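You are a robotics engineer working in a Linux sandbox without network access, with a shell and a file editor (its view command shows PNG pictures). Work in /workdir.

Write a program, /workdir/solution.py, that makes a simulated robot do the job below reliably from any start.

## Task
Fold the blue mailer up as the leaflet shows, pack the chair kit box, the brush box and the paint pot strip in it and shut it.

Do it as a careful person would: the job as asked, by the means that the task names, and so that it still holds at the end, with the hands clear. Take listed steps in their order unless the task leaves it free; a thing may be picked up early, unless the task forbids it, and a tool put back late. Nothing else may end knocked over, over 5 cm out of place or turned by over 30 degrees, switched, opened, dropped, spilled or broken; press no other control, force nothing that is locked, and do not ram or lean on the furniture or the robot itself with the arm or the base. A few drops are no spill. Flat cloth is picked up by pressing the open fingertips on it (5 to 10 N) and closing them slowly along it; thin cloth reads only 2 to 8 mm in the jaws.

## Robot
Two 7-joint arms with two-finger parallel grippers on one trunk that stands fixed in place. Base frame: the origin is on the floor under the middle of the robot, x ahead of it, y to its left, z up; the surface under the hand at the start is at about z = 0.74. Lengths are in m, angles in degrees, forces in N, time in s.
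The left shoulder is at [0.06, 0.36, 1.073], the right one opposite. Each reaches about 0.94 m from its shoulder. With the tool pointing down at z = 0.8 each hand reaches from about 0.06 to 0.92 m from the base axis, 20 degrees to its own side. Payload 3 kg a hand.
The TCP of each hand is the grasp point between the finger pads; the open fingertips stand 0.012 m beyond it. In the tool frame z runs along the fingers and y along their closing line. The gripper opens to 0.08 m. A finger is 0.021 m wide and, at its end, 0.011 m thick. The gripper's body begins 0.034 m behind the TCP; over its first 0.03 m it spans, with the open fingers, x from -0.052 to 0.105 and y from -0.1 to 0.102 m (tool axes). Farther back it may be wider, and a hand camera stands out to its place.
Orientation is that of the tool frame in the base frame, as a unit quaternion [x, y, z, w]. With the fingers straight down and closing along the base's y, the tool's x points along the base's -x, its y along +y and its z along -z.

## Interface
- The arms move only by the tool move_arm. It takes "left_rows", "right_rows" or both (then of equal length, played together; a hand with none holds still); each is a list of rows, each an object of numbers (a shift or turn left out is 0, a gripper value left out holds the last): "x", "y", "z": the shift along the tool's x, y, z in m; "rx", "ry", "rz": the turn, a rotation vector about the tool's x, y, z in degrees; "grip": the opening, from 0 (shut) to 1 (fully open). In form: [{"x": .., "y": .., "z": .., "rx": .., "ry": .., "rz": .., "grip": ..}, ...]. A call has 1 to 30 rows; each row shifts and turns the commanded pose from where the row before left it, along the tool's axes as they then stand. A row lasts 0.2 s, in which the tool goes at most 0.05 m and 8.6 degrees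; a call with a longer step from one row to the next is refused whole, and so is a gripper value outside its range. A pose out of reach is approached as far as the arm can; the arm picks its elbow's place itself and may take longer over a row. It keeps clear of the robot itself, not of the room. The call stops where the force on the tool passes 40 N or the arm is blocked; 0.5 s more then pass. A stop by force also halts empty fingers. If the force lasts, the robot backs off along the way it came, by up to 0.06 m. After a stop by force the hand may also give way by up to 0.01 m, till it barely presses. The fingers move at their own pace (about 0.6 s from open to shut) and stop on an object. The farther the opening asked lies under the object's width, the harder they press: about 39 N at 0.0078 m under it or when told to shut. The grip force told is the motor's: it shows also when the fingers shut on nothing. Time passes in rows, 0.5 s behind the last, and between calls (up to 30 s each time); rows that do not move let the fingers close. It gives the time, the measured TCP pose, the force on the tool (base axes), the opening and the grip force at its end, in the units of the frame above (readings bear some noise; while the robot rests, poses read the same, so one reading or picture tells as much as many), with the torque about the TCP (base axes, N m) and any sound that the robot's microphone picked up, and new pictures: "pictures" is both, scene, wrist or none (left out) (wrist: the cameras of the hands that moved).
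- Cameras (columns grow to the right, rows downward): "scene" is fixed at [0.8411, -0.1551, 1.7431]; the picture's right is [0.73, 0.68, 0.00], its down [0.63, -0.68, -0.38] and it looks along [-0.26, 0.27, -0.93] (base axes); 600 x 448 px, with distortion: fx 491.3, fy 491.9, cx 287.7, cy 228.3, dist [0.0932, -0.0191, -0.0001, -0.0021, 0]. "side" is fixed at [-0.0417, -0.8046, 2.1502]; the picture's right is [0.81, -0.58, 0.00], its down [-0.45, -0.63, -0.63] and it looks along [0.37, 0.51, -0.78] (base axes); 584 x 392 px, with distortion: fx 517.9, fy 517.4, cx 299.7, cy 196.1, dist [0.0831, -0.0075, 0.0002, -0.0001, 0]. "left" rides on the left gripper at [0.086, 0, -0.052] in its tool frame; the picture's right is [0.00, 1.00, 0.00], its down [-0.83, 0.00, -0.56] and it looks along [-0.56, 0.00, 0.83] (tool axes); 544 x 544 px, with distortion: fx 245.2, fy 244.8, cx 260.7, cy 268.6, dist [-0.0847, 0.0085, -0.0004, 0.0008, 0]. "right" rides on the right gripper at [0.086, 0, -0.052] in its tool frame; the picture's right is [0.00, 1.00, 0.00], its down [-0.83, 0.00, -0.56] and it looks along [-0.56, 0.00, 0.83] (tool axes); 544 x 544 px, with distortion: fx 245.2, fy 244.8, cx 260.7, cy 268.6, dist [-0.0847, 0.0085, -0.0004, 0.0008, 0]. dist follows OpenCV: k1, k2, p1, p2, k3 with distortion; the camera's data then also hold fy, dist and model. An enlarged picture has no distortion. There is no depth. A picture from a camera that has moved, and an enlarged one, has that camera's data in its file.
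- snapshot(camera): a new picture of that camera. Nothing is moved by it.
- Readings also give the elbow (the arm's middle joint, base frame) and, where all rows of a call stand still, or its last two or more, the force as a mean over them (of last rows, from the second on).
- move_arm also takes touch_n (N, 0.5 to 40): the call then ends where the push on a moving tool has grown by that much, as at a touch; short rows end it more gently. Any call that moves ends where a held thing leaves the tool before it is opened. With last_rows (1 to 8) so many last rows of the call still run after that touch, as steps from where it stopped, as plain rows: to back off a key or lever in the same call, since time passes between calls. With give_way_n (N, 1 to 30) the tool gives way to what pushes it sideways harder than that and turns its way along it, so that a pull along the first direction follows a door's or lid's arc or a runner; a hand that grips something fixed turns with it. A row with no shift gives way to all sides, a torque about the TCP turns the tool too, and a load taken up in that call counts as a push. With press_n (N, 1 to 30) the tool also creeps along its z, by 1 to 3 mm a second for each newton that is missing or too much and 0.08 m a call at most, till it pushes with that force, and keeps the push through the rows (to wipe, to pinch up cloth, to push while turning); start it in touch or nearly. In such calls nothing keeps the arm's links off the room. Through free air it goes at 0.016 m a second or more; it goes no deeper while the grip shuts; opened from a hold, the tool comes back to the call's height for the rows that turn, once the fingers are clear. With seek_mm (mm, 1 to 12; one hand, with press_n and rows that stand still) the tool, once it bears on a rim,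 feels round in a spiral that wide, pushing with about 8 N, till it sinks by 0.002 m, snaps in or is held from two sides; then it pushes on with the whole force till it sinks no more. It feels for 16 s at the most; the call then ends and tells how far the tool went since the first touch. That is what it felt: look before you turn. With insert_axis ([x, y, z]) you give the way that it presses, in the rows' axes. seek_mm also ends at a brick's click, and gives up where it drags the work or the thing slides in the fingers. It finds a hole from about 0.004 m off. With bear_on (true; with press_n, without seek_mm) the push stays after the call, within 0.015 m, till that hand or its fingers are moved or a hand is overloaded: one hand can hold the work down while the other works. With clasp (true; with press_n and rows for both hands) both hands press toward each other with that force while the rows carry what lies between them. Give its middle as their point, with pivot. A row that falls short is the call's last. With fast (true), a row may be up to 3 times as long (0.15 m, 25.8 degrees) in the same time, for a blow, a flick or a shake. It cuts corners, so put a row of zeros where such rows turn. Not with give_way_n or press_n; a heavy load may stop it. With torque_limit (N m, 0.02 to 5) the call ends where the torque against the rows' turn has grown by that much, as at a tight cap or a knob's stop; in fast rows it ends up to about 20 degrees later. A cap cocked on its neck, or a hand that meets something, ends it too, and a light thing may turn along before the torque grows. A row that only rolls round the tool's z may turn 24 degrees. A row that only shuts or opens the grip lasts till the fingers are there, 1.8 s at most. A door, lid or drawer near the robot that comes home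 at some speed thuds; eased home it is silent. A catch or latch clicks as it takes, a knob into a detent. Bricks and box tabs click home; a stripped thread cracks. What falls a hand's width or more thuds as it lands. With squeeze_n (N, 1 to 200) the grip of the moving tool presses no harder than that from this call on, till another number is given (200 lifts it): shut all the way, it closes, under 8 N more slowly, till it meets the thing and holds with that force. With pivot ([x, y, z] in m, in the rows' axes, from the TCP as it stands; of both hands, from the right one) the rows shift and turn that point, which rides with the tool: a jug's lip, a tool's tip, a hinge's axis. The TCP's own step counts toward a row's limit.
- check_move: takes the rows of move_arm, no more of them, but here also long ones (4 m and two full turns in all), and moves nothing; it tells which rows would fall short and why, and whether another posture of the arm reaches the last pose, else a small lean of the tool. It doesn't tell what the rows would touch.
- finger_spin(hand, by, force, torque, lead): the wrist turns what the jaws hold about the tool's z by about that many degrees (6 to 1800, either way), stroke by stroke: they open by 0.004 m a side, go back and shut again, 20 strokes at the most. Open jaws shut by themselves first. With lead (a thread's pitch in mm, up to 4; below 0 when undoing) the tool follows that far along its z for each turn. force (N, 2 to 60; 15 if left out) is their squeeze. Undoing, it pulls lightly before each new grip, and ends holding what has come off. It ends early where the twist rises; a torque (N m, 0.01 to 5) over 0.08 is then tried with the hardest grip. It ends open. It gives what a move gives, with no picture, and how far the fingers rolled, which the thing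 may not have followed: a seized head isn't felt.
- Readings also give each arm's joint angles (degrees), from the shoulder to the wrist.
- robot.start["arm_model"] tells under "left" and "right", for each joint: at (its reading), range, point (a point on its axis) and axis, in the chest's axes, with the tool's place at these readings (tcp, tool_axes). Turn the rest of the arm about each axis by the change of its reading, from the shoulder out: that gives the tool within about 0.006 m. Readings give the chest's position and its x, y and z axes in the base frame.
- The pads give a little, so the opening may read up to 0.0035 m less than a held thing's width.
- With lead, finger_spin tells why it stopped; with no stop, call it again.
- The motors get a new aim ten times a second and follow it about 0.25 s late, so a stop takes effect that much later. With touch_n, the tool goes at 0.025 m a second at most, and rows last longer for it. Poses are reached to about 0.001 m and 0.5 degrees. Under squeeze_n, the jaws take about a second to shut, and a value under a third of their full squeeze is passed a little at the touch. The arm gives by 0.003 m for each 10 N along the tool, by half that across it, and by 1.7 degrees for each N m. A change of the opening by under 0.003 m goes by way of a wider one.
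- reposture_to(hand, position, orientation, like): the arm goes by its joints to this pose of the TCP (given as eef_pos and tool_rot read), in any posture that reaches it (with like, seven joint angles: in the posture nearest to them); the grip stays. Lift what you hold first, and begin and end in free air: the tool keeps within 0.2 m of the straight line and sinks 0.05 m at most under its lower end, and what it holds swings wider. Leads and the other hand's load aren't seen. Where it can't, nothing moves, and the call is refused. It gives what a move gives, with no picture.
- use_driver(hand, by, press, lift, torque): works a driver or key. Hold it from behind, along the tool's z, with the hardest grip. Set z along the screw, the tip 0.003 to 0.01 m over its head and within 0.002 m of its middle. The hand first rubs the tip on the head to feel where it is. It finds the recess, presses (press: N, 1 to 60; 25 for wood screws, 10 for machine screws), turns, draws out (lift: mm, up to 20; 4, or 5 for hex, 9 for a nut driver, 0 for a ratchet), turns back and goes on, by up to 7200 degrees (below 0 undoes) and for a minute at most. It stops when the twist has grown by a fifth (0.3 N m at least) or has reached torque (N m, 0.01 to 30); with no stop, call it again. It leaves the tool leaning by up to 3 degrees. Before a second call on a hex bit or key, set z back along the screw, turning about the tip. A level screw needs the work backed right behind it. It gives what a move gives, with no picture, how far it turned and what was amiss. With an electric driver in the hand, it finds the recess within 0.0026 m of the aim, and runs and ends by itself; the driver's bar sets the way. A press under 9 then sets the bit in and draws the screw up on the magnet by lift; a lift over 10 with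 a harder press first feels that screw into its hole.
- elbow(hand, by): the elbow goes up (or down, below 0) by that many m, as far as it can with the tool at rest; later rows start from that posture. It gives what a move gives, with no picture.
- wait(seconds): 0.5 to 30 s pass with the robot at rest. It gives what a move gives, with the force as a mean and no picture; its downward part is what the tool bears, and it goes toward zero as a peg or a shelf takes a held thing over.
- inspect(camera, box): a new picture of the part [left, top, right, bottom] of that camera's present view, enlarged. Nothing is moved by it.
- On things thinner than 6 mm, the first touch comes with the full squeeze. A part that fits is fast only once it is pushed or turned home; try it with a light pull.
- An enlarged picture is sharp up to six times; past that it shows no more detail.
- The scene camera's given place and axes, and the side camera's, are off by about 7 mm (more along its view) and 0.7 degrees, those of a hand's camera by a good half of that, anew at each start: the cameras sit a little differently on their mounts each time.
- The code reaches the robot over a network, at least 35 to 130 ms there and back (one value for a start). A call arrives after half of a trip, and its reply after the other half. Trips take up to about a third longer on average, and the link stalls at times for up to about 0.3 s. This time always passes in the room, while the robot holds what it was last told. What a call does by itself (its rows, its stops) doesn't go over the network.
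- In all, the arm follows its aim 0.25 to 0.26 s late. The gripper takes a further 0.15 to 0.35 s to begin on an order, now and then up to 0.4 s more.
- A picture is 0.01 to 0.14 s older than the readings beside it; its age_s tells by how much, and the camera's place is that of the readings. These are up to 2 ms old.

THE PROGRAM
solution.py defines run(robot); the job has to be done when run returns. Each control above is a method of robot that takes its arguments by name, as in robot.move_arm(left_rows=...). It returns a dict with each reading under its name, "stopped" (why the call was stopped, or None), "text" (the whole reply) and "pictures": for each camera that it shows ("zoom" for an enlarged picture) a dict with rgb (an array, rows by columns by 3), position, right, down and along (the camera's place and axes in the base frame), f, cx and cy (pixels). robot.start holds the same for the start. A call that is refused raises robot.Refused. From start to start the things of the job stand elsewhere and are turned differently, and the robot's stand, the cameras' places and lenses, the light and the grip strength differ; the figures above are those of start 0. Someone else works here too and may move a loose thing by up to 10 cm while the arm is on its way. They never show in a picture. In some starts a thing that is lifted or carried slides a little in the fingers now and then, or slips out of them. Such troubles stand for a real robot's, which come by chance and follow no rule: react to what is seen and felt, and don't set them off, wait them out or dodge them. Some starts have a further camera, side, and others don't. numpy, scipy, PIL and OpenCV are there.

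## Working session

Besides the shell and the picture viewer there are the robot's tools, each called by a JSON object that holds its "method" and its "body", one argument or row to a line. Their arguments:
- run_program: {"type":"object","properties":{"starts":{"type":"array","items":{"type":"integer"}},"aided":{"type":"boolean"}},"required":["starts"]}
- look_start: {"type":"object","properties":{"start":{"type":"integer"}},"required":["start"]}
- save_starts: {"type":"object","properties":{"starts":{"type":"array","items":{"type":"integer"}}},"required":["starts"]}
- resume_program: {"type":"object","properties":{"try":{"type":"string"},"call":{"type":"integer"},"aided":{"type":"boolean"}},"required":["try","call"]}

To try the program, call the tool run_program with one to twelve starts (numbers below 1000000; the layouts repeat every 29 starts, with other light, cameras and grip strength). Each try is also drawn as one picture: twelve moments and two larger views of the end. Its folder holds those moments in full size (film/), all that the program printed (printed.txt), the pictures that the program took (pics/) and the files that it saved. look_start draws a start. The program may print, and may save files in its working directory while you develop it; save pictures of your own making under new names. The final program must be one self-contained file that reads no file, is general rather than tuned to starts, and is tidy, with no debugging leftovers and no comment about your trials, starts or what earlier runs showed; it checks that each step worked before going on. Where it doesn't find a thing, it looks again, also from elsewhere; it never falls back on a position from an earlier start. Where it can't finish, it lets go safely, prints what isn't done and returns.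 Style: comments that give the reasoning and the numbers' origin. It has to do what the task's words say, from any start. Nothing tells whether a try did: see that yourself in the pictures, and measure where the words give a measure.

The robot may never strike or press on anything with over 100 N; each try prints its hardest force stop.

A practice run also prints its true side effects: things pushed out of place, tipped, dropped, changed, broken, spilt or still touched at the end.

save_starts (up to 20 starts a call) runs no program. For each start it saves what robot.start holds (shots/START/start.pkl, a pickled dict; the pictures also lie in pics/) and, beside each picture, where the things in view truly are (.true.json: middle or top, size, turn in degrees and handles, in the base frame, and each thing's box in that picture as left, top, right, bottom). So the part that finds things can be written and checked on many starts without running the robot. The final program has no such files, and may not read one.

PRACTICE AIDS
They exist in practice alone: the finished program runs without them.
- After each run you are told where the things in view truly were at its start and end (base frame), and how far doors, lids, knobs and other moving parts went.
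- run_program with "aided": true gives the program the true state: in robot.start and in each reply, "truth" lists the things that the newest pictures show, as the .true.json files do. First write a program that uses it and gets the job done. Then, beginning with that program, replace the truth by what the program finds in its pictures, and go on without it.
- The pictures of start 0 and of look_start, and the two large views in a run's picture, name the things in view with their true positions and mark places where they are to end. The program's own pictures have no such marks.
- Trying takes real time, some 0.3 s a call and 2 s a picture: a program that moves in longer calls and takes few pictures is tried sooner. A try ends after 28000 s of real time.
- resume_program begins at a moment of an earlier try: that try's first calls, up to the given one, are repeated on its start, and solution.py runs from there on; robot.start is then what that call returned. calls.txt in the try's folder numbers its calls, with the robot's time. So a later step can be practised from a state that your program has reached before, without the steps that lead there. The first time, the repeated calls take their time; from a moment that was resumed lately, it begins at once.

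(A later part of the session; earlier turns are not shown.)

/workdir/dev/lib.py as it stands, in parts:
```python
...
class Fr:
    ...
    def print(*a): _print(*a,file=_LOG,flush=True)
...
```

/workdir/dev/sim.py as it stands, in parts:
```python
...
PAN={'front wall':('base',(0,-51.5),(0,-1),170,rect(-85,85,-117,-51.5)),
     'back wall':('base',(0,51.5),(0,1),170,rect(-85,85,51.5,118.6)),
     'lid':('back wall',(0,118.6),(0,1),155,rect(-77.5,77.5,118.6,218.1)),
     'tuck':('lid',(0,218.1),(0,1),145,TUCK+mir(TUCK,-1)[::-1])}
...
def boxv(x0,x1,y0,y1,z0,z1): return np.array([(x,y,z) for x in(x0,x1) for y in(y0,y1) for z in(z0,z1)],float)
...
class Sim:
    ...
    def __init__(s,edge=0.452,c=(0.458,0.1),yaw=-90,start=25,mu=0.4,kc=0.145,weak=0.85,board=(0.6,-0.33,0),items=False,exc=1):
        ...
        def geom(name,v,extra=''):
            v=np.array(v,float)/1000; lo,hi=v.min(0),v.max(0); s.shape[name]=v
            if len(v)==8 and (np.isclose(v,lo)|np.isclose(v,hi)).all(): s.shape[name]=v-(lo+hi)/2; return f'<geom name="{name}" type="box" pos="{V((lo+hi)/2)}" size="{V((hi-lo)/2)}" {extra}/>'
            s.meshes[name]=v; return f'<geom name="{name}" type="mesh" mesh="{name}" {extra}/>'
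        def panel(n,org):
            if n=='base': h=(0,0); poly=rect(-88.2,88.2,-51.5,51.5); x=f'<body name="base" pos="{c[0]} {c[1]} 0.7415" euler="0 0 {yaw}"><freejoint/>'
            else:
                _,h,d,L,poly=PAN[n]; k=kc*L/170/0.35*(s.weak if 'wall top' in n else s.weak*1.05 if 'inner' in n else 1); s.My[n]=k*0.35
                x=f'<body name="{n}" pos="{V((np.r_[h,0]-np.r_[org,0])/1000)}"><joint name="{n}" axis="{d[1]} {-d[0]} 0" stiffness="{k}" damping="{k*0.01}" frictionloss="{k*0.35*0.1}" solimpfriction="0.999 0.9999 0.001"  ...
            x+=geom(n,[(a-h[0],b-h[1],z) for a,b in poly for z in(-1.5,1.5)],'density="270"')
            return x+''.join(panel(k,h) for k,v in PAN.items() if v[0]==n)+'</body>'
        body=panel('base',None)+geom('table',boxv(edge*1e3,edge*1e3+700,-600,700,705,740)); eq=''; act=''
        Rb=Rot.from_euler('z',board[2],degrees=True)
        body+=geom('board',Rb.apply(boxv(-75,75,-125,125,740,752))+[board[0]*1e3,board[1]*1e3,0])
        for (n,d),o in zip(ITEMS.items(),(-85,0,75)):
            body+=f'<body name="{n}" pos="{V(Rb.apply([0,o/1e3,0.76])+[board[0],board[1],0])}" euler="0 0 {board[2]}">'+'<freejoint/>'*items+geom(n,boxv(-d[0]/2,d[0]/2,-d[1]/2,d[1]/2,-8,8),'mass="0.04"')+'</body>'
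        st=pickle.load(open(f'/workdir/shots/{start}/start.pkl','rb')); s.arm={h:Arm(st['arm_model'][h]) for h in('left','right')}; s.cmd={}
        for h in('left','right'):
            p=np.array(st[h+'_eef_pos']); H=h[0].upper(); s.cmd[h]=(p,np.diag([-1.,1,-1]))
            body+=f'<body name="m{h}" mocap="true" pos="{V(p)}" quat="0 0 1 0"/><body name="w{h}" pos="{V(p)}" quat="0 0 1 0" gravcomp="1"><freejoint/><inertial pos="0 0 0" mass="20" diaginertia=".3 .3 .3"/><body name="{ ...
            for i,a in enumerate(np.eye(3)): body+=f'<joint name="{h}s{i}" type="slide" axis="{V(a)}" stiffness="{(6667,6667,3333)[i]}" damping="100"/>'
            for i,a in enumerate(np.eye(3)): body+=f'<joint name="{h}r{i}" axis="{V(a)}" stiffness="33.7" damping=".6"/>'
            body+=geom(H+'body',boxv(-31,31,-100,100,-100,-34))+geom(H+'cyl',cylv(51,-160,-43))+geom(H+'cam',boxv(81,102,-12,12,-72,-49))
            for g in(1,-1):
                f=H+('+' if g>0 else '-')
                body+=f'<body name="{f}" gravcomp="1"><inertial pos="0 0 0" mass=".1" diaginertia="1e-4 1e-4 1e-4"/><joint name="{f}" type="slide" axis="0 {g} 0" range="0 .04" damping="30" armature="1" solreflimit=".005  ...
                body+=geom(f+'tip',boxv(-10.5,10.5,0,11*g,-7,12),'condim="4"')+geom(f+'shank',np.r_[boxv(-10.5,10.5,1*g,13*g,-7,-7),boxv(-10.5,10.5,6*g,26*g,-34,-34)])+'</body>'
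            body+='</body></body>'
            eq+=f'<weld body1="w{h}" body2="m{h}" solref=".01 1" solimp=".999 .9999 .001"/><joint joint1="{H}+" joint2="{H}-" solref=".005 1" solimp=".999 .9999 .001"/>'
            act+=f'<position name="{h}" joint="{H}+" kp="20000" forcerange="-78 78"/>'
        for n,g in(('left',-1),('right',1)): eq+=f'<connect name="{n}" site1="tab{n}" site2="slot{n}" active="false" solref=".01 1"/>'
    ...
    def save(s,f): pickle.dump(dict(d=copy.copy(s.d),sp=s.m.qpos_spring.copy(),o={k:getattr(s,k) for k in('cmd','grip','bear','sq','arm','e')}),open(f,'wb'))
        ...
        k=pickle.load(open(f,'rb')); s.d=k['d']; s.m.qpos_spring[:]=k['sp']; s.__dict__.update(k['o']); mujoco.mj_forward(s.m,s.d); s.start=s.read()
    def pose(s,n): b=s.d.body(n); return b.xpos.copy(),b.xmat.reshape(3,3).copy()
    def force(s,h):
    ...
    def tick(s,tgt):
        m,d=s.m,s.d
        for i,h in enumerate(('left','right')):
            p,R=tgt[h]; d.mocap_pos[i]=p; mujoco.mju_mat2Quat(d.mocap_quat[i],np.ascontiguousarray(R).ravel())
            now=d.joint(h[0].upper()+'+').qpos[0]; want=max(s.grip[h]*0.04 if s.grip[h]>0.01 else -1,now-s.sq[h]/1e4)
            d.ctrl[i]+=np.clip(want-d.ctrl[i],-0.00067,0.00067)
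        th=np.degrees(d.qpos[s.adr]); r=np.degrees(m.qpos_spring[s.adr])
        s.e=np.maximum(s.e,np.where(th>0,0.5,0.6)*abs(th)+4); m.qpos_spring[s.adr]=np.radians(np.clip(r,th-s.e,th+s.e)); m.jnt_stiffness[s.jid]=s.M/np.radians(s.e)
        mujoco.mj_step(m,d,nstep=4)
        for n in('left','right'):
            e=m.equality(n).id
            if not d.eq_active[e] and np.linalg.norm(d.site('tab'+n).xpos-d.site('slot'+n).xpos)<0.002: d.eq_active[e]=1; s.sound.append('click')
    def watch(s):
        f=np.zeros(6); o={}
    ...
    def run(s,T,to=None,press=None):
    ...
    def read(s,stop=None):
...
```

{"method": "resume_program", "body": {
  "try": "041_start25",
  "call": 165,
  "aided": true
}}

```text
start 25: the program ran to its end; ended at 274 s after 23 calls; force stops 0; side effects: none; picture: runs/043_start25/film.png
truly, at the start (base frame, m): blue mailer middle [0.596, 0.073, 0.741], turned -99.0 degrees; chair kit box middle [0.525, -0.408, 0.76], turned -6.0 degrees; blue mailer inside top [0.6, 0.073, 0.743], turned -99.0 degrees; brush box middle [0.534, -0.324, 0.76], turned -6.0 degrees; paint pot strip middle [0.542, -0.249, 0.76], turned -6.0 degrees; blue mailer left back ear middle [0.694, 0.167, 0.741], turned to 0.0 degrees (shut 90.0, open 0.0); blue mailer left outer wall middle [0.614, 0.194, 0.741], turned to -0.0 degrees (shut 90.0, open 0.0); blue mailer back wall middle [0.68, 0.061, 0.741], turned to -0.0 degrees (shut 90.0, open 0.0); blue mailer left wall top middle [0.619, 0.231, 0.741], turned to -0.0 degrees (shut 90.0, open 0.0); blue mailer left front ear middle [0.529, 0.192, 0.741], turned to -0.0 degrees (shut 90.0, open 0.0); blue mailer left inner wall middle [0.625, 0.266, 0.741], turned to -0.0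 degrees (shut 90.0, open 0.0); blue mailer left lid wing middle [0.777, 0.149, 0.741], turned to 0.0 degrees (shut 90.0, open 0.0); blue mailer front wall middle [0.512, 0.086, 0.741], turned to 0.0 degrees (shut 90.0, open 0.0); blue mailer lid middle [0.762, 0.048, 0.741], turned to -0.0 degrees (shut 90.0, open 0.0); blue mailer right back ear middle [0.662, -0.045, 0.741], turned to 0.0 degrees (shut 90.0, open 0.0); blue mailer right outer wall middle [0.578, -0.047, 0.741], turned to -0.0 degrees (shut 90.0, open 0.0)
truly, at the end (base frame, m): blue mailer middle [0.536, 0.065, 0.741], turned -91.0 degrees; chair kit box middle [0.525, -0.408, 0.76], turned -6.0 degrees; blue mailer inside top [0.54, 0.065, 0.743], turned -91.0 degrees; brush box middle [0.534, -0.324, 0.76], turned -6.0 degrees; paint pot strip middle [0.542, -0.249, 0.76], turned -6.0 degrees; blue mailer right lid wing middle [0.618, -0.038, 0.847], turned to 0.1 degrees (shut 90.0, open 0.0); blue mailer right inner wall middle [0.533, -0.13, 0.742], turned to -0.0 degrees (shut 90.0, open 0.0); blue mailer right front ear middle [0.477, -0.042, 0.773], turned to -5.8 degrees (shut 90.0, open 0.0); blue mailer right wall top middle [0.534, -0.094, 0.742], turned to -0.0 degrees (shut 90.0, open 0.0); blue mailer right back ear middle [0.586, -0.043, 0.774], turned to -0.8 degrees (shut 90.0, open 0.0); blue mailer right outer wall middle [0.534, -0.057, 0.742], turned to 0.2 degrees (shut 90.0, open 0.0); blue mailer left lid wing middle [0.621, 0.165, 0.847], turned to -1.3 degrees (shut 90.0, open 0.0); packing board middle [0.534, -0.324, 0.746], turned -6.0 degrees; blue mailer left wall top middle [0.537, 0.15, 0.809], turned to 89.0 degrees (shut 90.0, open 0.0); blue mailer left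 front ear middle [0.504, 0.151, 0.776], turned to 89.4 degrees (shut 90.0, open 0.0); blue mailer left outer wall middle [0.537, 0.153, 0.775], turned to 89.8 degrees (shut 90.0, open 0.0)
truly, parts that move: blue mailer left back ear turns from 90 (shut) to 0 (open) degrees: 0 at the start, 0 to 0 on the way, 0 at the end; blue mailer left outer wall turns from 90 (shut) to 0 (open) degrees: -0 at the start, -0 to 90.4 on the way, 89.8 at the end; blue mailer back wall turns from 90 (shut) to 0 (open) degrees: -0 at the start, -0 to 89.6 on the way, 89.5 at the end; blue mailer left wall top turns from 90 (shut) to 0 (open) degrees: -0 at the start, -0 to 89 on the way, 89 at the end; blue mailer left front ear turns from 90 (shut) to 0 (open) degrees: -0 at the start, -0 to 91.1 on the way, 89.4 at the end; blue mailer left inner wall turns from 90 (shut) to 0 (open) degrees: -0 at the start, -0 to 98.6 on the way, 90.4 at the end; blue mailer left lid wing turns from 90 (shut) to 0 (open) degrees: 0 at the start, -1.3 to 0 on the way, -1.3 at the end; blue mailer front wall turns from 90 (shut) to 0 (open) degrees: 0 at the start, 0 to 83.3 on the way, 83.3 at the end
```

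```bash
cd /workdir; dev/lg; ls runs/043_start25/pics
```

```text
/workdir/runs/043_start25
[-0.0522 -0.0064  0.1153] [[ 0.9991 -0.0355 -0.0243]
 [-0.0342 -0.9982  0.0502]
 [-0.026  -0.0494 -0.9984]]
   [5] look: BW=90 FW=82 LFE=89 LIW=99 LOW=90 LWT=81 L=-38 RFE=-6 TF=11 | [0.535, 0.065, 0.741] yaw -91.0 tilt 0
#8  l p=[-85.1  -1.1  83.1] err=[ 0.4  0.1 -5.4] F=[ 0.3 -1.   3.1] T=0.04 gap=0.0 q=[44, 22, -18, 133, 15, 27, 14]
   [9] 4: BW=90 FW=82 LFE=90 LIW=99 LOW=90 LWT=81 L=-38 TF=11 | [0.535, 0.065, 0.741] yaw -91.0 tilt 0
#10  l p=[-84.8  -1.   82.9] err=[ 0.3 -0.1  0.7] F=[ 0.5 -2.6  8.1] T=0.09 gap=0.0 q=[44, 22, -18, 133, 15, 27, 14]
   [11] 8: BW=90 FW=82 LFE=90 LIW=98 LOW=90 LWT=81 L=-38 TF=11 | [0.536, 0.065, 0.741] yaw -91.0 tilt 0
#12  l p=[-84.1  -0.6  82.2] err=[0.8 0.  1.7] F=[-0.7 -5.4 13.9] T=0.07 gap=0.0 q=[44, 22, -18, 133, 15, 27, 13]
   [13] 15: BW=90 FW=82 LFE=91 LIW=95 LOW=90 LWT=84 L=-38 RFE=-6 TF=11 | [0.536, 0.065, 0.741] yaw -91.0 tilt 0
#14  l p=[-83.7  -0.5  81.8] err=[ 0.3 -0.7  3.8] F=[-1.7 -7.1 26.8] T=0.14 gap=0.0 q=[44, 22, -18, 133, 15, 26, 13]
   [15] 25: BW=90 FW=83 LFE=91 LIW=92 LOW=90 LWT=88 L=-38 RFE=-6 TF=11 | [0.536, 0.065, 0.741] yaw -91.0 tilt 0
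#16  l p=[-83.6  -0.3  81.7] err=[-0.2 -0.9  7.9] F=[-2.7 -8.4 30.4] T=0.21 gap=0.0 q=[44, 22, -18, 133, 15, 26, 13]
   [17] 30: BW=90 FW=83 LFE=91 LIW=90 LOW=90 LWT=89 L=-38 RFE=-6 TF=11 | [0.536, 0.065, 0.741] yaw -91.0 tilt 0
   [19] off: LFE=89 LWT=89 L=-38 RFE=-6 RWT=-0 | [0.536, 0.065, 0.741] yaw -91.0 tilt 0
[-0.0522 -0.0064  0.1153] [[ 0.9991 -0.0355 -0.0243]
 [-0.0342 -0.9982  0.0502]
 [-0.026  -0.0494 -0.9984]]
   [22] look: BW=90 FW=83 LFE=89 LIW=90 LOW=90 LWT=89 L=-38 RFE=-6 TF=11 | [0.536, 0.065, 0.741] yaw -91.0 tilt 0
203_scene.json
203_scene.png
207_zoom.json
207_zoom.png
208_side.json
208_side.png
213_side.json
213_side.png
215_side.json
215_side.png
217_side.json
217_side.png
219_side.json
219_side.png
222_side.json
222_side.png
224_side.json
224_side.png
226_zoom.json
226_zoom.png
227_side.json
227_side.png
```

```bash
cd /workdir; python3 -c "
from PIL import Image
a=Image.open('runs/043_start25/pics/207_zoom.png');b=Image.open('runs/043_start25/pics/226_zoom.png');print(a.size)
im=Image.new('RGB',(a.width*2,a.height));im.paste(a,(0,0));im.paste(b,(a.width,0));im.save('tmp/v.png')"; grep -i -E "sound|click" runs/043_start25/log.txt runs/043_start25/printed.txt
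```

```text
(544, 544)
```

View /workdir/tmp/v.png

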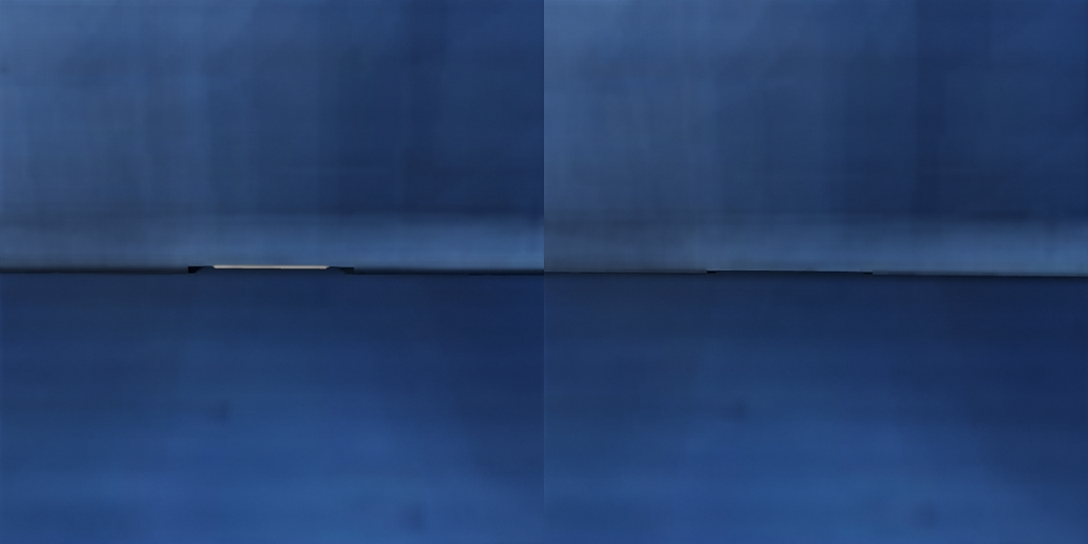

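```bash
cd /workdir
for i in 2 3 4 5 6 7 8; do echo "--- e$i"; cut -c1-170 dev/e$i.py | head -24; done
```

```text
--- e2
def run(robot):
    b=Bot(robot); M=mailer(robot.start)
    RL=lean(M,180,35); off=np.array([0,0.04,0.012])
    RR=M.R@rot(X,4)@frame(-Z,-Y)
    b.play({'left':b.path('left',[tip(M.P(-190,0,60),RL)+(0.9,)]),'right':b.path('right',[tip(M.P(40,-125,100),RR,off)+(1,)])})
    b.go('left',tip(M.P(-115,0,9),RL)); bear(b,'left',28); b.show('left','press',M)
    for tilt,dz,push in [(4,0.2,6),(2.5,0.0,6),(4,0.2,10),(10,0.2,6)]:
        print('TRIAL',tilt,dz,push)
        RR=M.R@rot(X,tilt)@frame(-Z,-Y)
        b.go('right',tip(M.P(40,-125,6),RR,off))
        r=b.go('right',tip(M.P(40,-125,-5),RR,off),step=0.001,touch_n=3)
        z0=M.loc(b.pose('right')[0]+RR@off)[2]*1000+dz; print('z0',z0)
        y=-119
        for k in range(12):
            b.go('right',tip(M.P(40,y,z0),RR,off)); still(b,'right',3); b.show('right',f'y {y}',M)
            if (M.R.T@b.F('right'))[1]<-push: break
            y+=0.7
        for z in (1,2,4,8,14):
            b.go('right',tip(M.P(40,y+65.5-np.sqrt(65.5**2-z*z),z0+z),RR,off),step=0.001); b.show('right',f'z {z}',M)
        r=see(b)
        if things(r).get('blue mailer front wall',{'now':0})['now']>5: break
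        b.go('right',tip(M.P(40,-128,14),RR,off))
    else: return
    def at(th):
--- e3
import time
def run(robot):
    b=Bot(robot)
    b.go('right',((0.55,-0.35,1.0),DOWN,0))
    for tl,yl in [(0,0),(0,90),(45,90),(45,0)]:
        RL=rot(X,-tl)@rot(Z,yl)@DOWN
        b.go('left',((0.55,0.1,0.9),RL,0))
        print('left',tl,yl,b.last['left_joint angles'],b.last['left_elbow'])
        RR=rot(X,tl)@rot(Z,-yl)@DOWN
        b.go('right',((0.55,-0.25,0.9),RR))
        rows=b.rows('right',b.line(b.cmd['right'],(np.array((0.55,0.08,0.9)),RR),n=30))
        t=time.time(); r=robot.check_move(right_rows=rows); print(time.time()-t,{k:v for k,v in r.items()})
        b.go('right',((0.55,0.06,0.9),RR),step=0.02); b.show('right'); print(b.last['right_joint angles'],b.last['right_elbow'])
        b.call('snapshot',camera='side')
        b.go('right',((0.55,-0.3,0.9),RR))
--- e4
def run(robot):
    b=Bot(robot); M=mailer(robot.start); h='right'
    b.go('left',((0.5,0.45,1.05),DOWN))
    def Rt(t): return M.R@rot(X,-t)@frame(-Z,-Y)     # tool +y is the outer (front) finger; t>0 raises it
    b.go(h,tip(M.P(0,0,60),Rt(0))+(1,)); b.go(h,tip(M.P(0,0,8),Rt(0))); b.go(h,tip(M.P(0,0,-2),Rt(0)),step=0.003); still(b,h,4); b.show(h,'press',M)
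    for k in (2,4,8,12):
        b.go(h,tip(M.P(0,k,-2),Rt(0)),step=0.001); b.show(h,'drag',M)
    see(b); b.go(h,tip(M.P(0,12,20),Rt(0))); r=see(b)
    piv=np.array([0,-0.049,0.012]); x=40
    for press,sq,turn in [(8,5,1),(8,10,1),(8,10,4)]:
        M=mailer(r); print('TRIAL',press,sq,turn)
        b.go(h,tip(M.P(x,-29.7,20),Rt(-2),piv)+(1,)); b.go(h,tip(M.P(x,-29.7,8),Rt(-2),piv)); still(b,h)
        b.go(h,tip(M.P(x,-29.7,3.3-press),Rt(-2),piv),step=0.003); b.show(h,'press',M); print(b.last[h+'_torque'])
        b.setgrip(h,0,squeeze_n=sq); still(b,h,3); b.show(h,'squeeze',M); print(b.last[h+'_grasp_force'],b.last[h+'_torque'])
        for t in ((-1,0,1,2,4,6,12,20,28) if turn==1 else (12,20,28)):
            b.go(h,tip(M.P(x,-29.7,3.3-press),Rt(t),piv),turn=turn); b.show(h,f't {t}',M); print(b.last[h+'_grasp_force'],b.last[h+'_torque'])
            if b.last[h+'_finger_gap']<0.066: break
            if t>=2: r=see(b)
        r=see(b)
        p,R=b.cmd[h]; b.go(h,(p+0.012*Z,R,1),(p+M.R@np.array([0,-0.005,0.06]),R),step=0.01); r=see(b,'free')
        if ang(r,'front wall')>10: break
    b.call('wait',seconds=10); r=see(b,'10 s')
--- e5
def run(robot):
    b=Bot(robot); M=mailer(robot.start); h='right'
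    b.go('left',((0.4,0.55,1.1),DOWN))
    V=np.array([(x,y,z) for x,z in [(-55,-34),(-55,-210),(125,-34),(125,-100),(55,-210)] for y in(-106,106)]+[(x,y,13) for x in(-11,11) for y in(-14,14)])/1000.
    V[[4,5,6,7,8,9],1]*=0.4
    def probe(R,tag,g=None):
        low=-(V@R.T)[:,2].min()
        c=M.P(0,0,3)
        b.go(h,(b.cmd[h][0]+0.03*Z,b.cmd[h][1]),(c+(low+0.03)*Z,R)+((g,) if g is not None else ()),(c+(low+0.004)*Z,R),step=0.025)
        b.go(h,(c-0.005*Z,R),step=0.002,touch_n=4); still(b,h,2)
        p,Rm=b.pose(h); d=Rm.T@(-Z)
        print(tag,'dir',np.round(d,3),'h',round((p[2]-0.743)*1000,1),'F',b.F(h))
    b.go(h,(M.P(0,0,150),lean(M,0,0),0))
    for t in (40,45,50,55,60,70): probe(lean(M,0,t),f'lean {t}')
    b.go(h,(M.P(0,0,150),lean(M,0,0),0))
    for t in (15,20,25,30,40): probe(lean(M,0,-t),f'camdown {t}')
    b.go(h,(M.P(0,0,150),M.T(-Z,-X),0))
    for t in (-40,-30,-20,-10,-5,5,10,20,30): probe(M.R@rot(Y,t)@frame(-Z,-X),f'roll {t}')
--- e6
def run(robot):
    b=Bot(robot); M=mailer(robot.start); h='right'
    RL=lean(M,140,40); RR=M.R@frame(-Z,-Y); x=65
    b.play({'left':b.path('left',[tip(M.P(-55,15,60),RL)+(0.5,)]),'right':b.path('right',[tip(M.P(x,-135,100),RR)+(0,)])})
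    b.go('right',tip(M.P(x,-135,6),RR),step=0.025); b.go('right',tip(M.P(x,-135,-5),RR),step=0.001,touch_n=3)
    z0=M.loc(b.pose('right')[0]+RR@TIP)[2]*1000+0.2; print('z0',z0)
    b.go('left',tip(M.P(-55,15,12),RL),step=0.02); bear(b,'left',25,10); b.show('left','press',M)
    for mode,ins,dth in [('y',2.5,10),('pad',2.5,10),('pad',3.5,10)]:
        print('TRIAL',mode,ins)
        off=TIP+[0,-0.011,0]; g=0
        if mode=='pad': RR=M.R@rot(X,2.5)@frame(-Z,-Y); off=TIP+[0,0.04,0]; g=1
        b.go('right',tip(M.P(x,-124,30),RR,off)+(g,),tip(M.P(x,-124,8),RR,off),step=0.02);b.go('right',tip(M.P(x,-124,1.2),RR,off),step=0.004); still(b,h)
        r=b.go('right',tip(M.P(x,-110,1.2),RR,off),step=0.001,touch_n=3); b.show('right','edge',M)
        y0=M.loc(b.pose('right')[0]+RR@off)[1]*1000; print('y0',y0)
        b.go(h,tip(M.P(x,y0-1,-0.3),RR,off)); b.show(h,'down',M)
        def at(th):
            t=np.radians(th); return tip(M.P(x,y0+ins+65.5*(1-np.cos(t)),0+65.5*np.sin(t)-th*0.1),RR,off)
        b.play({h:[at(0)]+[at(t) for t in range(0,51,dth)]}); b.show(h,'lift',M); r=see(b,'held')
        if ang(r,'front wall')>20: break
        b.go('right',tip(M.P(x,-125,60),RR,off))
    else: return
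    b.go('right',tip(M.P(x,-122,45),RR,off),tip(M.P(x,-122,75),RR,off),step=0.01); r=see(b,'free')
    b.call('wait',seconds=10); r=see(b,'10 s')
    p,R=b.cmd['left']; b.go('left',(p+0.05*Z,R),((0.5,0.45,1.05),DOWN))
--- e7
def run(robot):
    b=Bot(robot); M=mailer(robot.start); h='right'
    b.go('left',((0.5,0.45,1.05),DOWN))
    R0=M.R@frame(-Z,-Y); R1=frame(-Z,-X)
    b.go(h,tip(M.P(0,0,60),R0)+(1,)); b.go(h,tip(M.P(0,0,8),R0),step=0.02); b.go(h,tip(M.P(0,0,-2),R0),step=0.003)
    b.go(h,tip((0.522,0.073,0.738),R1),step=0.01,turn=3); b.go(h,tip((0.522,0.073,0.82),R1)); r=see(b)
    M=mailer(r); x=40
    def Rt(t): return M.R@rot(X,-t)@frame(-Z,-Y)
    def at(th,rad,a=None):
        t=np.radians(th); return (M.P(x,-51.5-rad*np.cos(t),1.5+rad*np.sin(t)),Rt((th if a is None else a)-90))
    p,R=at(0,60,40)
    b.go(h,(p+np.array([-0.03,0,0.08]),R,0.7),(p+np.array([-0.03,0,0.0]),R),step=0.02); b.go(h,(p,R),step=0.01); b.show(h,'round',M); see(b)
    b.go(h,at(20,58,40),step=0.005); see(b)
    b.play({h:[(q[0],q[1],0) for q in b.line(b.cmd[h],at(40,58),n=6)]},squeeze_n=20); still(b,h,3); b.show(h,'pinch',M); r=see(b)
    a=40
    for target in (60,90,110,120,130):
        for t in np.arange(a+10,target+1,10):
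            b.go(h,at(t,58),turn=4); still(b,h,6); b.show(h,f'to {t}',M); T=np.array(b.last[h+'_torque'])+np.cross(b.pose(h)[0]-M.P(0,-51.5,1.5),b.F(h)); print('  T',M.R.
        see(b,'held')
        b.setgrip(h,1); p,R=b.cmd[h]; b.go(h,(p-0.04*R[:,2],R)); r=see(b,'free')
        b.call('wait',seconds=10); r=see(b,'10 s')
        if target==130: break
        M=mailer(r); th=ang(r,'front wall'); a=max(th,45)
        if not th>10: return
--- e8
def drag_to(b,h,c,yaw,n=5,depth=-1):
    for k in range(n):
        M=mailer(see(b,'drag'))
        d=np.array(c)-M.c[:2]; da=(yaw-M.yaw+180)%360-180
        if np.linalg.norm(d)<0.004 and abs(da)<3: return M
        R0=M.R@frame(-Z,-Y); R1=rot(Z,da)@R0
        b.go(h,tip(M.P(0,0,40),R0)+(1,)); b.go(h,tip(M.P(0,0,8),R0),step=0.02); b.go(h,tip(M.P(0,0,depth),R0),step=0.003); b.show(h,'press',M)
        q=M.P(0,0,depth)+np.append(d,0)*1.0
        b.go(h,tip(q,R1),step=0.01,turn=3); b.show(h,'end',M); b.go(h,tip(q+0.03*Z,R1)); b.go(h,tip(q+(0.03,-0.15,0.08),R1))
    return mailer(see(b))
def run(robot):
    b=Bot(robot); M=mailer(robot.start); h='right'
    b.go('left',((0.5,0.45,1.05),DOWN))
    M=drag_to(b,h,(0.515,0.05),-90); x=40
    def Rt(t): return M.R@rot(X,-t)@frame(-Z,-Y)
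    def at(th,rad,a=None):
        t=np.radians(th); return (M.P(x,-51.5-rad*np.cos(t),1.5+rad*np.sin(t)),Rt((th if a is None else a)-90))
    p,R=at(0,56,40)
    b.go(h,(p+np.array([-0.03,0,0.08]),R,0.7),(p+np.array([-0.03,0,0.0]),R),step=0.02); b.go(h,(p,R),step=0.01); b.show(h,'round',M); see(b)
    b.go(h,at(20,56,40),step=0.005); b.show(h,'20',M); see(b)
    b.play({h:[(q[0],q[1],0) for q in b.line(b.cmd[h],at(40,56),n=6)]},squeeze_n=20); still(b,h,3); b.show(h,'pinch',M); r=see(b)
    a=40
    for target in (60,90,110,120,130):
        for t in np.arange(a+10,target+1,10):
```

```bash
cd /workdir; for d in runs/0[01]*; do f=$(grep -l -E "TRIAL" $d/* 2>/dev/null | grep -v solution.py | head -1); [ -n "$f" ] && { echo "== $f"; cut -c1-130 $f | head -22; }; done | head -150
```

```text
== runs/010_start25/log.txt
#3 press l p=[-121.8   -0.1   18.2] err=[0. 0. 0.] F=[ 1.6 -6.9 26.7] gap=72.5
TRIAL 4 0.2 6
  stopped: stopped in row 8 (right hand): the force on the tool changed by as much as 
z0 1.138972447117159
#7 y -119 r p=[ 39.2 -79.6  15.8] err=[-0.8  0.3 -0.1] F=[ 1.1 -0.1  0.3] gap=79.9
#9 y -118.3 r p=[ 39.8 -79.1  16.1] err=[-0.2  0.2  0.2] F=[-0.4  0.4  0.4] gap=79.9
#11 y -117.6 r p=[ 38.9 -78.8  16. ] err=[-1.1 -0.2  0.1] F=[ 0.3 -2.1 -0.1] gap=79.9
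#13 y -116.89999999999999 r p=[ 39.  -78.7  16.1] err=[-1.  -0.8  0.2] F=[-0.4 -1.4  0. ] gap=79.9
#15 y -116.19999999999999 r p=[ 38.7 -77.7  16.5] err=[-1.3 -0.6  0.6] F=[ 0.7 -3.2  0. ] gap=79.9
#17 y -115.49999999999999 r p=[ 39.5 -77.6  16.6] err=[-0.5 -1.1  0.7] F=[-1.4 -2.9 -0.4] gap=79.9
#19 y -114.79999999999998 r p=[ 39.3 -76.8  17. ] err=[-0.7 -1.1  1.1] F=[ 0.7 -3.   0.3] gap=79.9
#21 y -114.09999999999998 r p=[ 39.7 -76.7  16.3] err=[-0.3 -1.7  0.4] F=[ 0.2 -3.9  1.2] gap=79.9
#23 y -113.39999999999998 r p=[ 39.5 -76.3  16.3] err=[-0.5 -1.9  0.4] F=[-0.3 -3.4 -0.5] gap=79.9
#25 y -112.69999999999997 r p=[ 39.2 -75.1  16.2] err=[-0.8 -1.5  0.3] F=[ 0.1 -5.2 -0.2] gap=79.9
#27 y -111.99999999999997 r p=[ 39.5 -74.5  16.2] err=[-0.5 -1.6  0.3] F=[ 1.  -5.8 -0.3] gap=79.9
#29 y -111.29999999999997 r p=[ 39.6 -74.4  16.2] err=[-0.4 -2.2  0.3] F=[ 0.4 -5.   0.7] gap=79.9
#30 z 1 r p=[ 39.3 -73.7  17.1] err=[-0.7 -2.1  0.2] F=[-0.1 -6.1  0.4] gap=79.9
#31 z 2 r p=[ 39.  -73.3  17.1] err=[-1.  -1.8 -0.8] F=[ 0.5 -7.1  1. ] gap=79.9
#32 z 4 r p=[ 40.1 -70.1  21. ] err=[0.1 1.3 1.1] F=[ 0.9 -0.5  0.5] gap=79.9
#33 z 8 r p=[ 39.4 -70.1  25.2] err=[-0.6  0.9  1.3] F=[-0.3 -1.1 -0.1] gap=79.9
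#34 z 14 r p=[ 40.4 -69.7  30.4] err=[0.4 0.3 0.5] F=[ 0.2 -0.4 -0.5] gap=79.9
   [35] : BW=-0 FW=1 LBE=0 LFE=0 LIW=-0 LLW=0 LOW=0 LWT=1 RFE=-0 ROW=-0 RWT=-0 | [0.601, 0.073, 0.742] yaw -97.0 tilt 0
== runs/012_start25/log.txt
#5 press r p=[-0.1 -0.7 14.9] err=[-0.1 -0.7  4.9] F=[ 3.4 -2.7 10.2] gap=79.9
#6 drag r p=[-1.1  1.2 15. ] err=[-1.1 -0.8  5. ] F=[ 2.2 -4.4 11.1] gap=79.4
#7 drag r p=[-1.1  3.7 15. ] err=[-1.1 -0.3  5. ] F=[-0.7 -4.5 10.6] gap=79.7
#8 drag r p=[-1.2  7.7 15.1] err=[-1.2 -0.3  5.1] F=[ 0.7 -3.8 11.1] gap=79.7
#9 drag r p=[-1.4 10.6 14.8] err=[-1.4 -1.4  4.8] F=[-0.3 -4.5 11.5] gap=79.7
   [10] : BW=0 FW=0 LBE=0 LFE=0 LOW=0 LWT=-0 L=-0 RBE=0 RFE=0 ROW=0 RWT=-0 | [0.603, 0.074, 0.741] yaw -99.0 tilt 0
   [12] : BW=0 FW=0 LBE=0 LFE=0 LOW=0 LWT=-0 L=0 RBE=0 RFE=0 ROW=0 RWT=-0 | [0.603, 0.074, 0.742] yaw -99.0 tilt 0
TRIAL 8 5 1
#16 press r p=[ 40.  -80.3  13.4] err=[-0.  -1.2  7.8] F=[ 6.6 -6.5 18.7] gap=79.7
[-0.02, 0.36, 0.06]
#18 squeeze r p=[ 39.3 -79.7  13.6] err=[-0.7 -0.7  8. ] F=[ 5.8 -4.7 16.3] gap=79.0
4.5 [-0.06, 0.19, 0.18]
#19 t -1 r p=[ 38.7 -78.5  13.6] err=[-1.3  0.4  7.2] F=[ 3.1 -2.1 13.5] gap=77.8
6.3 [-0.09, -0.25, -0.02]
#20 t 0 r p=[ 38.3 -78.   14. ] err=[-1.7  0.7  6.7] F=[ 2.7 -2.1 12.6] gap=77.3
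5.1 [-0.12, -0.49, -0.07]
#21 t 1 r p=[ 38.1 -77.9  14.5] err=[-1.9  0.6  6.3] F=[ 0.1 -1.3 11.8] gap=77.2
5.0 [-0.17, -0.44, 0.04]
#22 t 2 r p=[ 38.2 -77.6  15.4] err=[-1.8  0.7  6.4] F=[-0.5  0.2 10. ] gap=77.2
4.9 [-0.13, -0.46, -0.04]
   [23] : BW=-0 FW=3 LBE=0 LFE=0 LOW=0 LWT=0 RBE=0 RFE=0 RIW=-0 ROW=0 RWT=-0 | [0.605, 0.075, 0.741] yaw -99.0 tilt 0
#24 t 4 r p=[ 38.5 -77.2  16.7] err=[-1.5  0.5  6. ] F=[ 2.  -0.8 11.3] gap=76.6
== runs/016_start25/log.txt
  stopped: stopped in row 9 (right hand): the force on the tool changed by as much as 
z0 0.2
#5 press l p=[-59.8  20.   18.6] err=[0. 0. 0.] F=[-0.2 -8.7 23.9] gap=40.1
TRIAL y 2.5
  stopped: stopped in row 10 (right hand): the force on the tool changed by as much as
#9 edge r p=[  65.5 -127.9   13.4] err=[0. 0. 0.] F=[-0.4  0.4  0.4] gap=0.3
y0 -116.92560673799748
#10 down r p=[  64.2 -128.6   11.7] err=[-0.8  0.3  0. ] F=[1.3 1.6 2.1] gap=0.3
#11 lift r p=[  64.3 -102.5   56.8] err=[-0.7 -0.5 -0.4] F=[-0.4 -0.6  0.6] gap=0.3
   [12] held: BW=0 FW=0 LBE=0 LFE=0 LIW=-0 LLW=0 LOW=0 LWT=-0 RFE=0 ROW=0 RWT=0 | [0.597, 0.073, 0.741] yaw -98.0 tilt 0
TRIAL pad 2.5
  stopped: stopped in row 6 (right hand): the force on the tool changed by as much as 
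#17 edge r p=[ 64.4 -81.3  14.1] err=[0. 0. 0.] F=[-0.6  0.2  0.1] gap=80.1
y0 -120.76300793414289
#18 down r p=[ 65.  -82.1  14.4] err=[0.  0.2 1. ] F=[-1.5  0.9  1.1] gap=80.0
#19 lift r p=[ 65.3 -54.9  59.7] err=[0.3 0.6 0.8] F=[-0.2  0.5  0.7] gap=80.0
   [20] held: BW=0 FW=0 LBE=0 LFE=0 LIW=-0 LOW=0 LWT=-0 RFE=0 RIW=-0 ROW=-0 RWT=-0 | [0.598, 0.073, 0.741] yaw -98.0 tilt 0
TRIAL pad 3.5
  stopped: stopped in row 11 (right hand): the force on the tool changed by as much as
#25 edge r p=[ 65.1 -76.7  14.6] err=[0. 0. 0.] F=[-0.3 -0.8 -0.3] gap=80.0
y0 -116.09940215040851
#26 down r p=[ 65.  -77.6  14.2] err=[0.  0.1 0.8] F=[-0.7 -0.3 -0.1] gap=80.0
```

```bash
cd /workdir
cat dev/rs.py; ls tmp
python3 - <<'E'
s=open('/workdir/dev/sim.py').read()
s=s.replace("""            x+=geom(n,[(a-h[0],b-h[1],z) for a,b in poly for z in(-1.5,1.5)],'density="270"')
""","""            if n=='base':
                x+=geom(n,boxv(-79.3,79.3,-51.5,51.5,-1.5,1.5),'density="270"')
                for k,g in enumerate((-1,1)):
                    x+=geom(f'base{k}',boxv(*sorted((83.8*g,88.2*g)),-51.5,51.5,-1.5,1.5),'density="270"')
                    for j,e in enumerate((-1,1)): x+=geom(f'base{k}{j}',boxv(*sorted((79.3*g,83.8*g)),*sorted((11*e,51.5*e)),-1.5,1.5),'density="270"')
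            else: x+=geom(n,[(a-h[0],b-h[1],z) for a,b in poly for z in(-1.5,1.5)],'density="270"')
            if 'inner' in n: x+=geom(n.split()[0]+' tab',boxv(*sorted((64*d[0],67.8*d[0])),-9,9,-1.4,1.4),'density="270"')
""")
s=s.replace("""        for n in('left','right'):
            e=m.equality(n).id
            if not d.eq_active[e] and np.linalg.norm(d.site('tab'+n).xpos-d.site('slot'+n).xpos)<0.002: d.eq_active[e]=1; s.sound.append('click')
""","")
s=s.replace("boxv(-31,31,-100,100,-100,-34)","boxv(-31,31,-100,100,-100,-35)")
s=s.replace("    def pose(s,n):","""    def preset(s,c,yaw,**A):
        '''A: initials=(angle, largest past fold)'''
        s.d.qpos[:7]=[*c,0.7416,np.cos(np.radians(yaw/2)),0,0,np.sin(np.radians(yaw/2))]
        for i,n in enumerate(PAN):
            k=''.join(w[0] for w in n.split()).upper()
            if k in A:
                th,mx=A[k]; s.e[i]=max(20,(0.5 if mx>0 else 0.6)*abs(mx)+4); s.d.qpos[s.adr[i]]=np.radians(th); s.m.qpos_spring[s.adr[i]]=np.radians(mx-np.sign(mx)*s.e[i])
        mujoco.mj_forward(s.m,s.d); s.run(0.5); s.start=s.read()
    def pose(s,n):""")
open('/workdir/dev/sim.py','w').write(s)
E
```

```text
import sys,time,builtins; sys.path.insert(0,'/workdir/dev')
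from sim import *
import re
exec(open('/workdir/dev/lib.py').read()); exec(open('/workdir/dev/ch.py').read())
def print(*a): builtins.print(re.sub(r' [A-Z]+=-?[012]\b','',' '.join(map(str,a))))
def st(tag):
    see(b,tag); print('      ',S.report()); S.shot(str(tag))
def begin(load=None,**kw):
    global S,b
    S=Sim(**kw)
    if load: S.load(f'/workdir/tmp/{load}.pkl')
    b=Bot(S); b.cmd=dict(S.cmd)

def arm(h): return Arm(pickle.load(open('/workdir/shots/25/start.pkl','rb'))['arm_model'][h])
def scan(h,poses,seeds=10,seed=0):
    """best worst-case joint margin along a pose sequence"""
    A=arm(h); rng=np.random.default_rng(seed); best=(-999,None,None)
    for k in range(seeds):
        q=np.radians([20,20,10,120,rng.uniform(-130,130),60,rng.uniform(-180,100)]); q,e=A.ik(*poses[0],q=q,n=40)
        if e>0.002 or abs(q[2])>2: continue
        worst=999; Q=[]; low=9
        for p in poses:
            q,e=A.ik(*p,q=q,n=14); Q.append(np.round(np.degrees(q)).astype(int)); k=A.balls(q); low=min(low,(k[:,2]-k[:,3]).min()-0.74)
            worst=min(worst,-e*1000 if e>0.002 else np.degrees(np.minimum(q-A.rng[:,0],A.rng[:,1]-q)).min())
        if worst>best[0]: best=(round(worst),Q,round(low*1000))
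    return best
try: exec(sys.stdin.read())
except RuntimeError as e: st('FAIL'); S.sheet(3)
a.png
b.png
ortho_raw.png
s.png
s1.pkl
s2.pkl
s3.pkl
s4.pkl
s5.pkl
sc0.png
sc1.png
sc2.png
sc3.png
v.png
```

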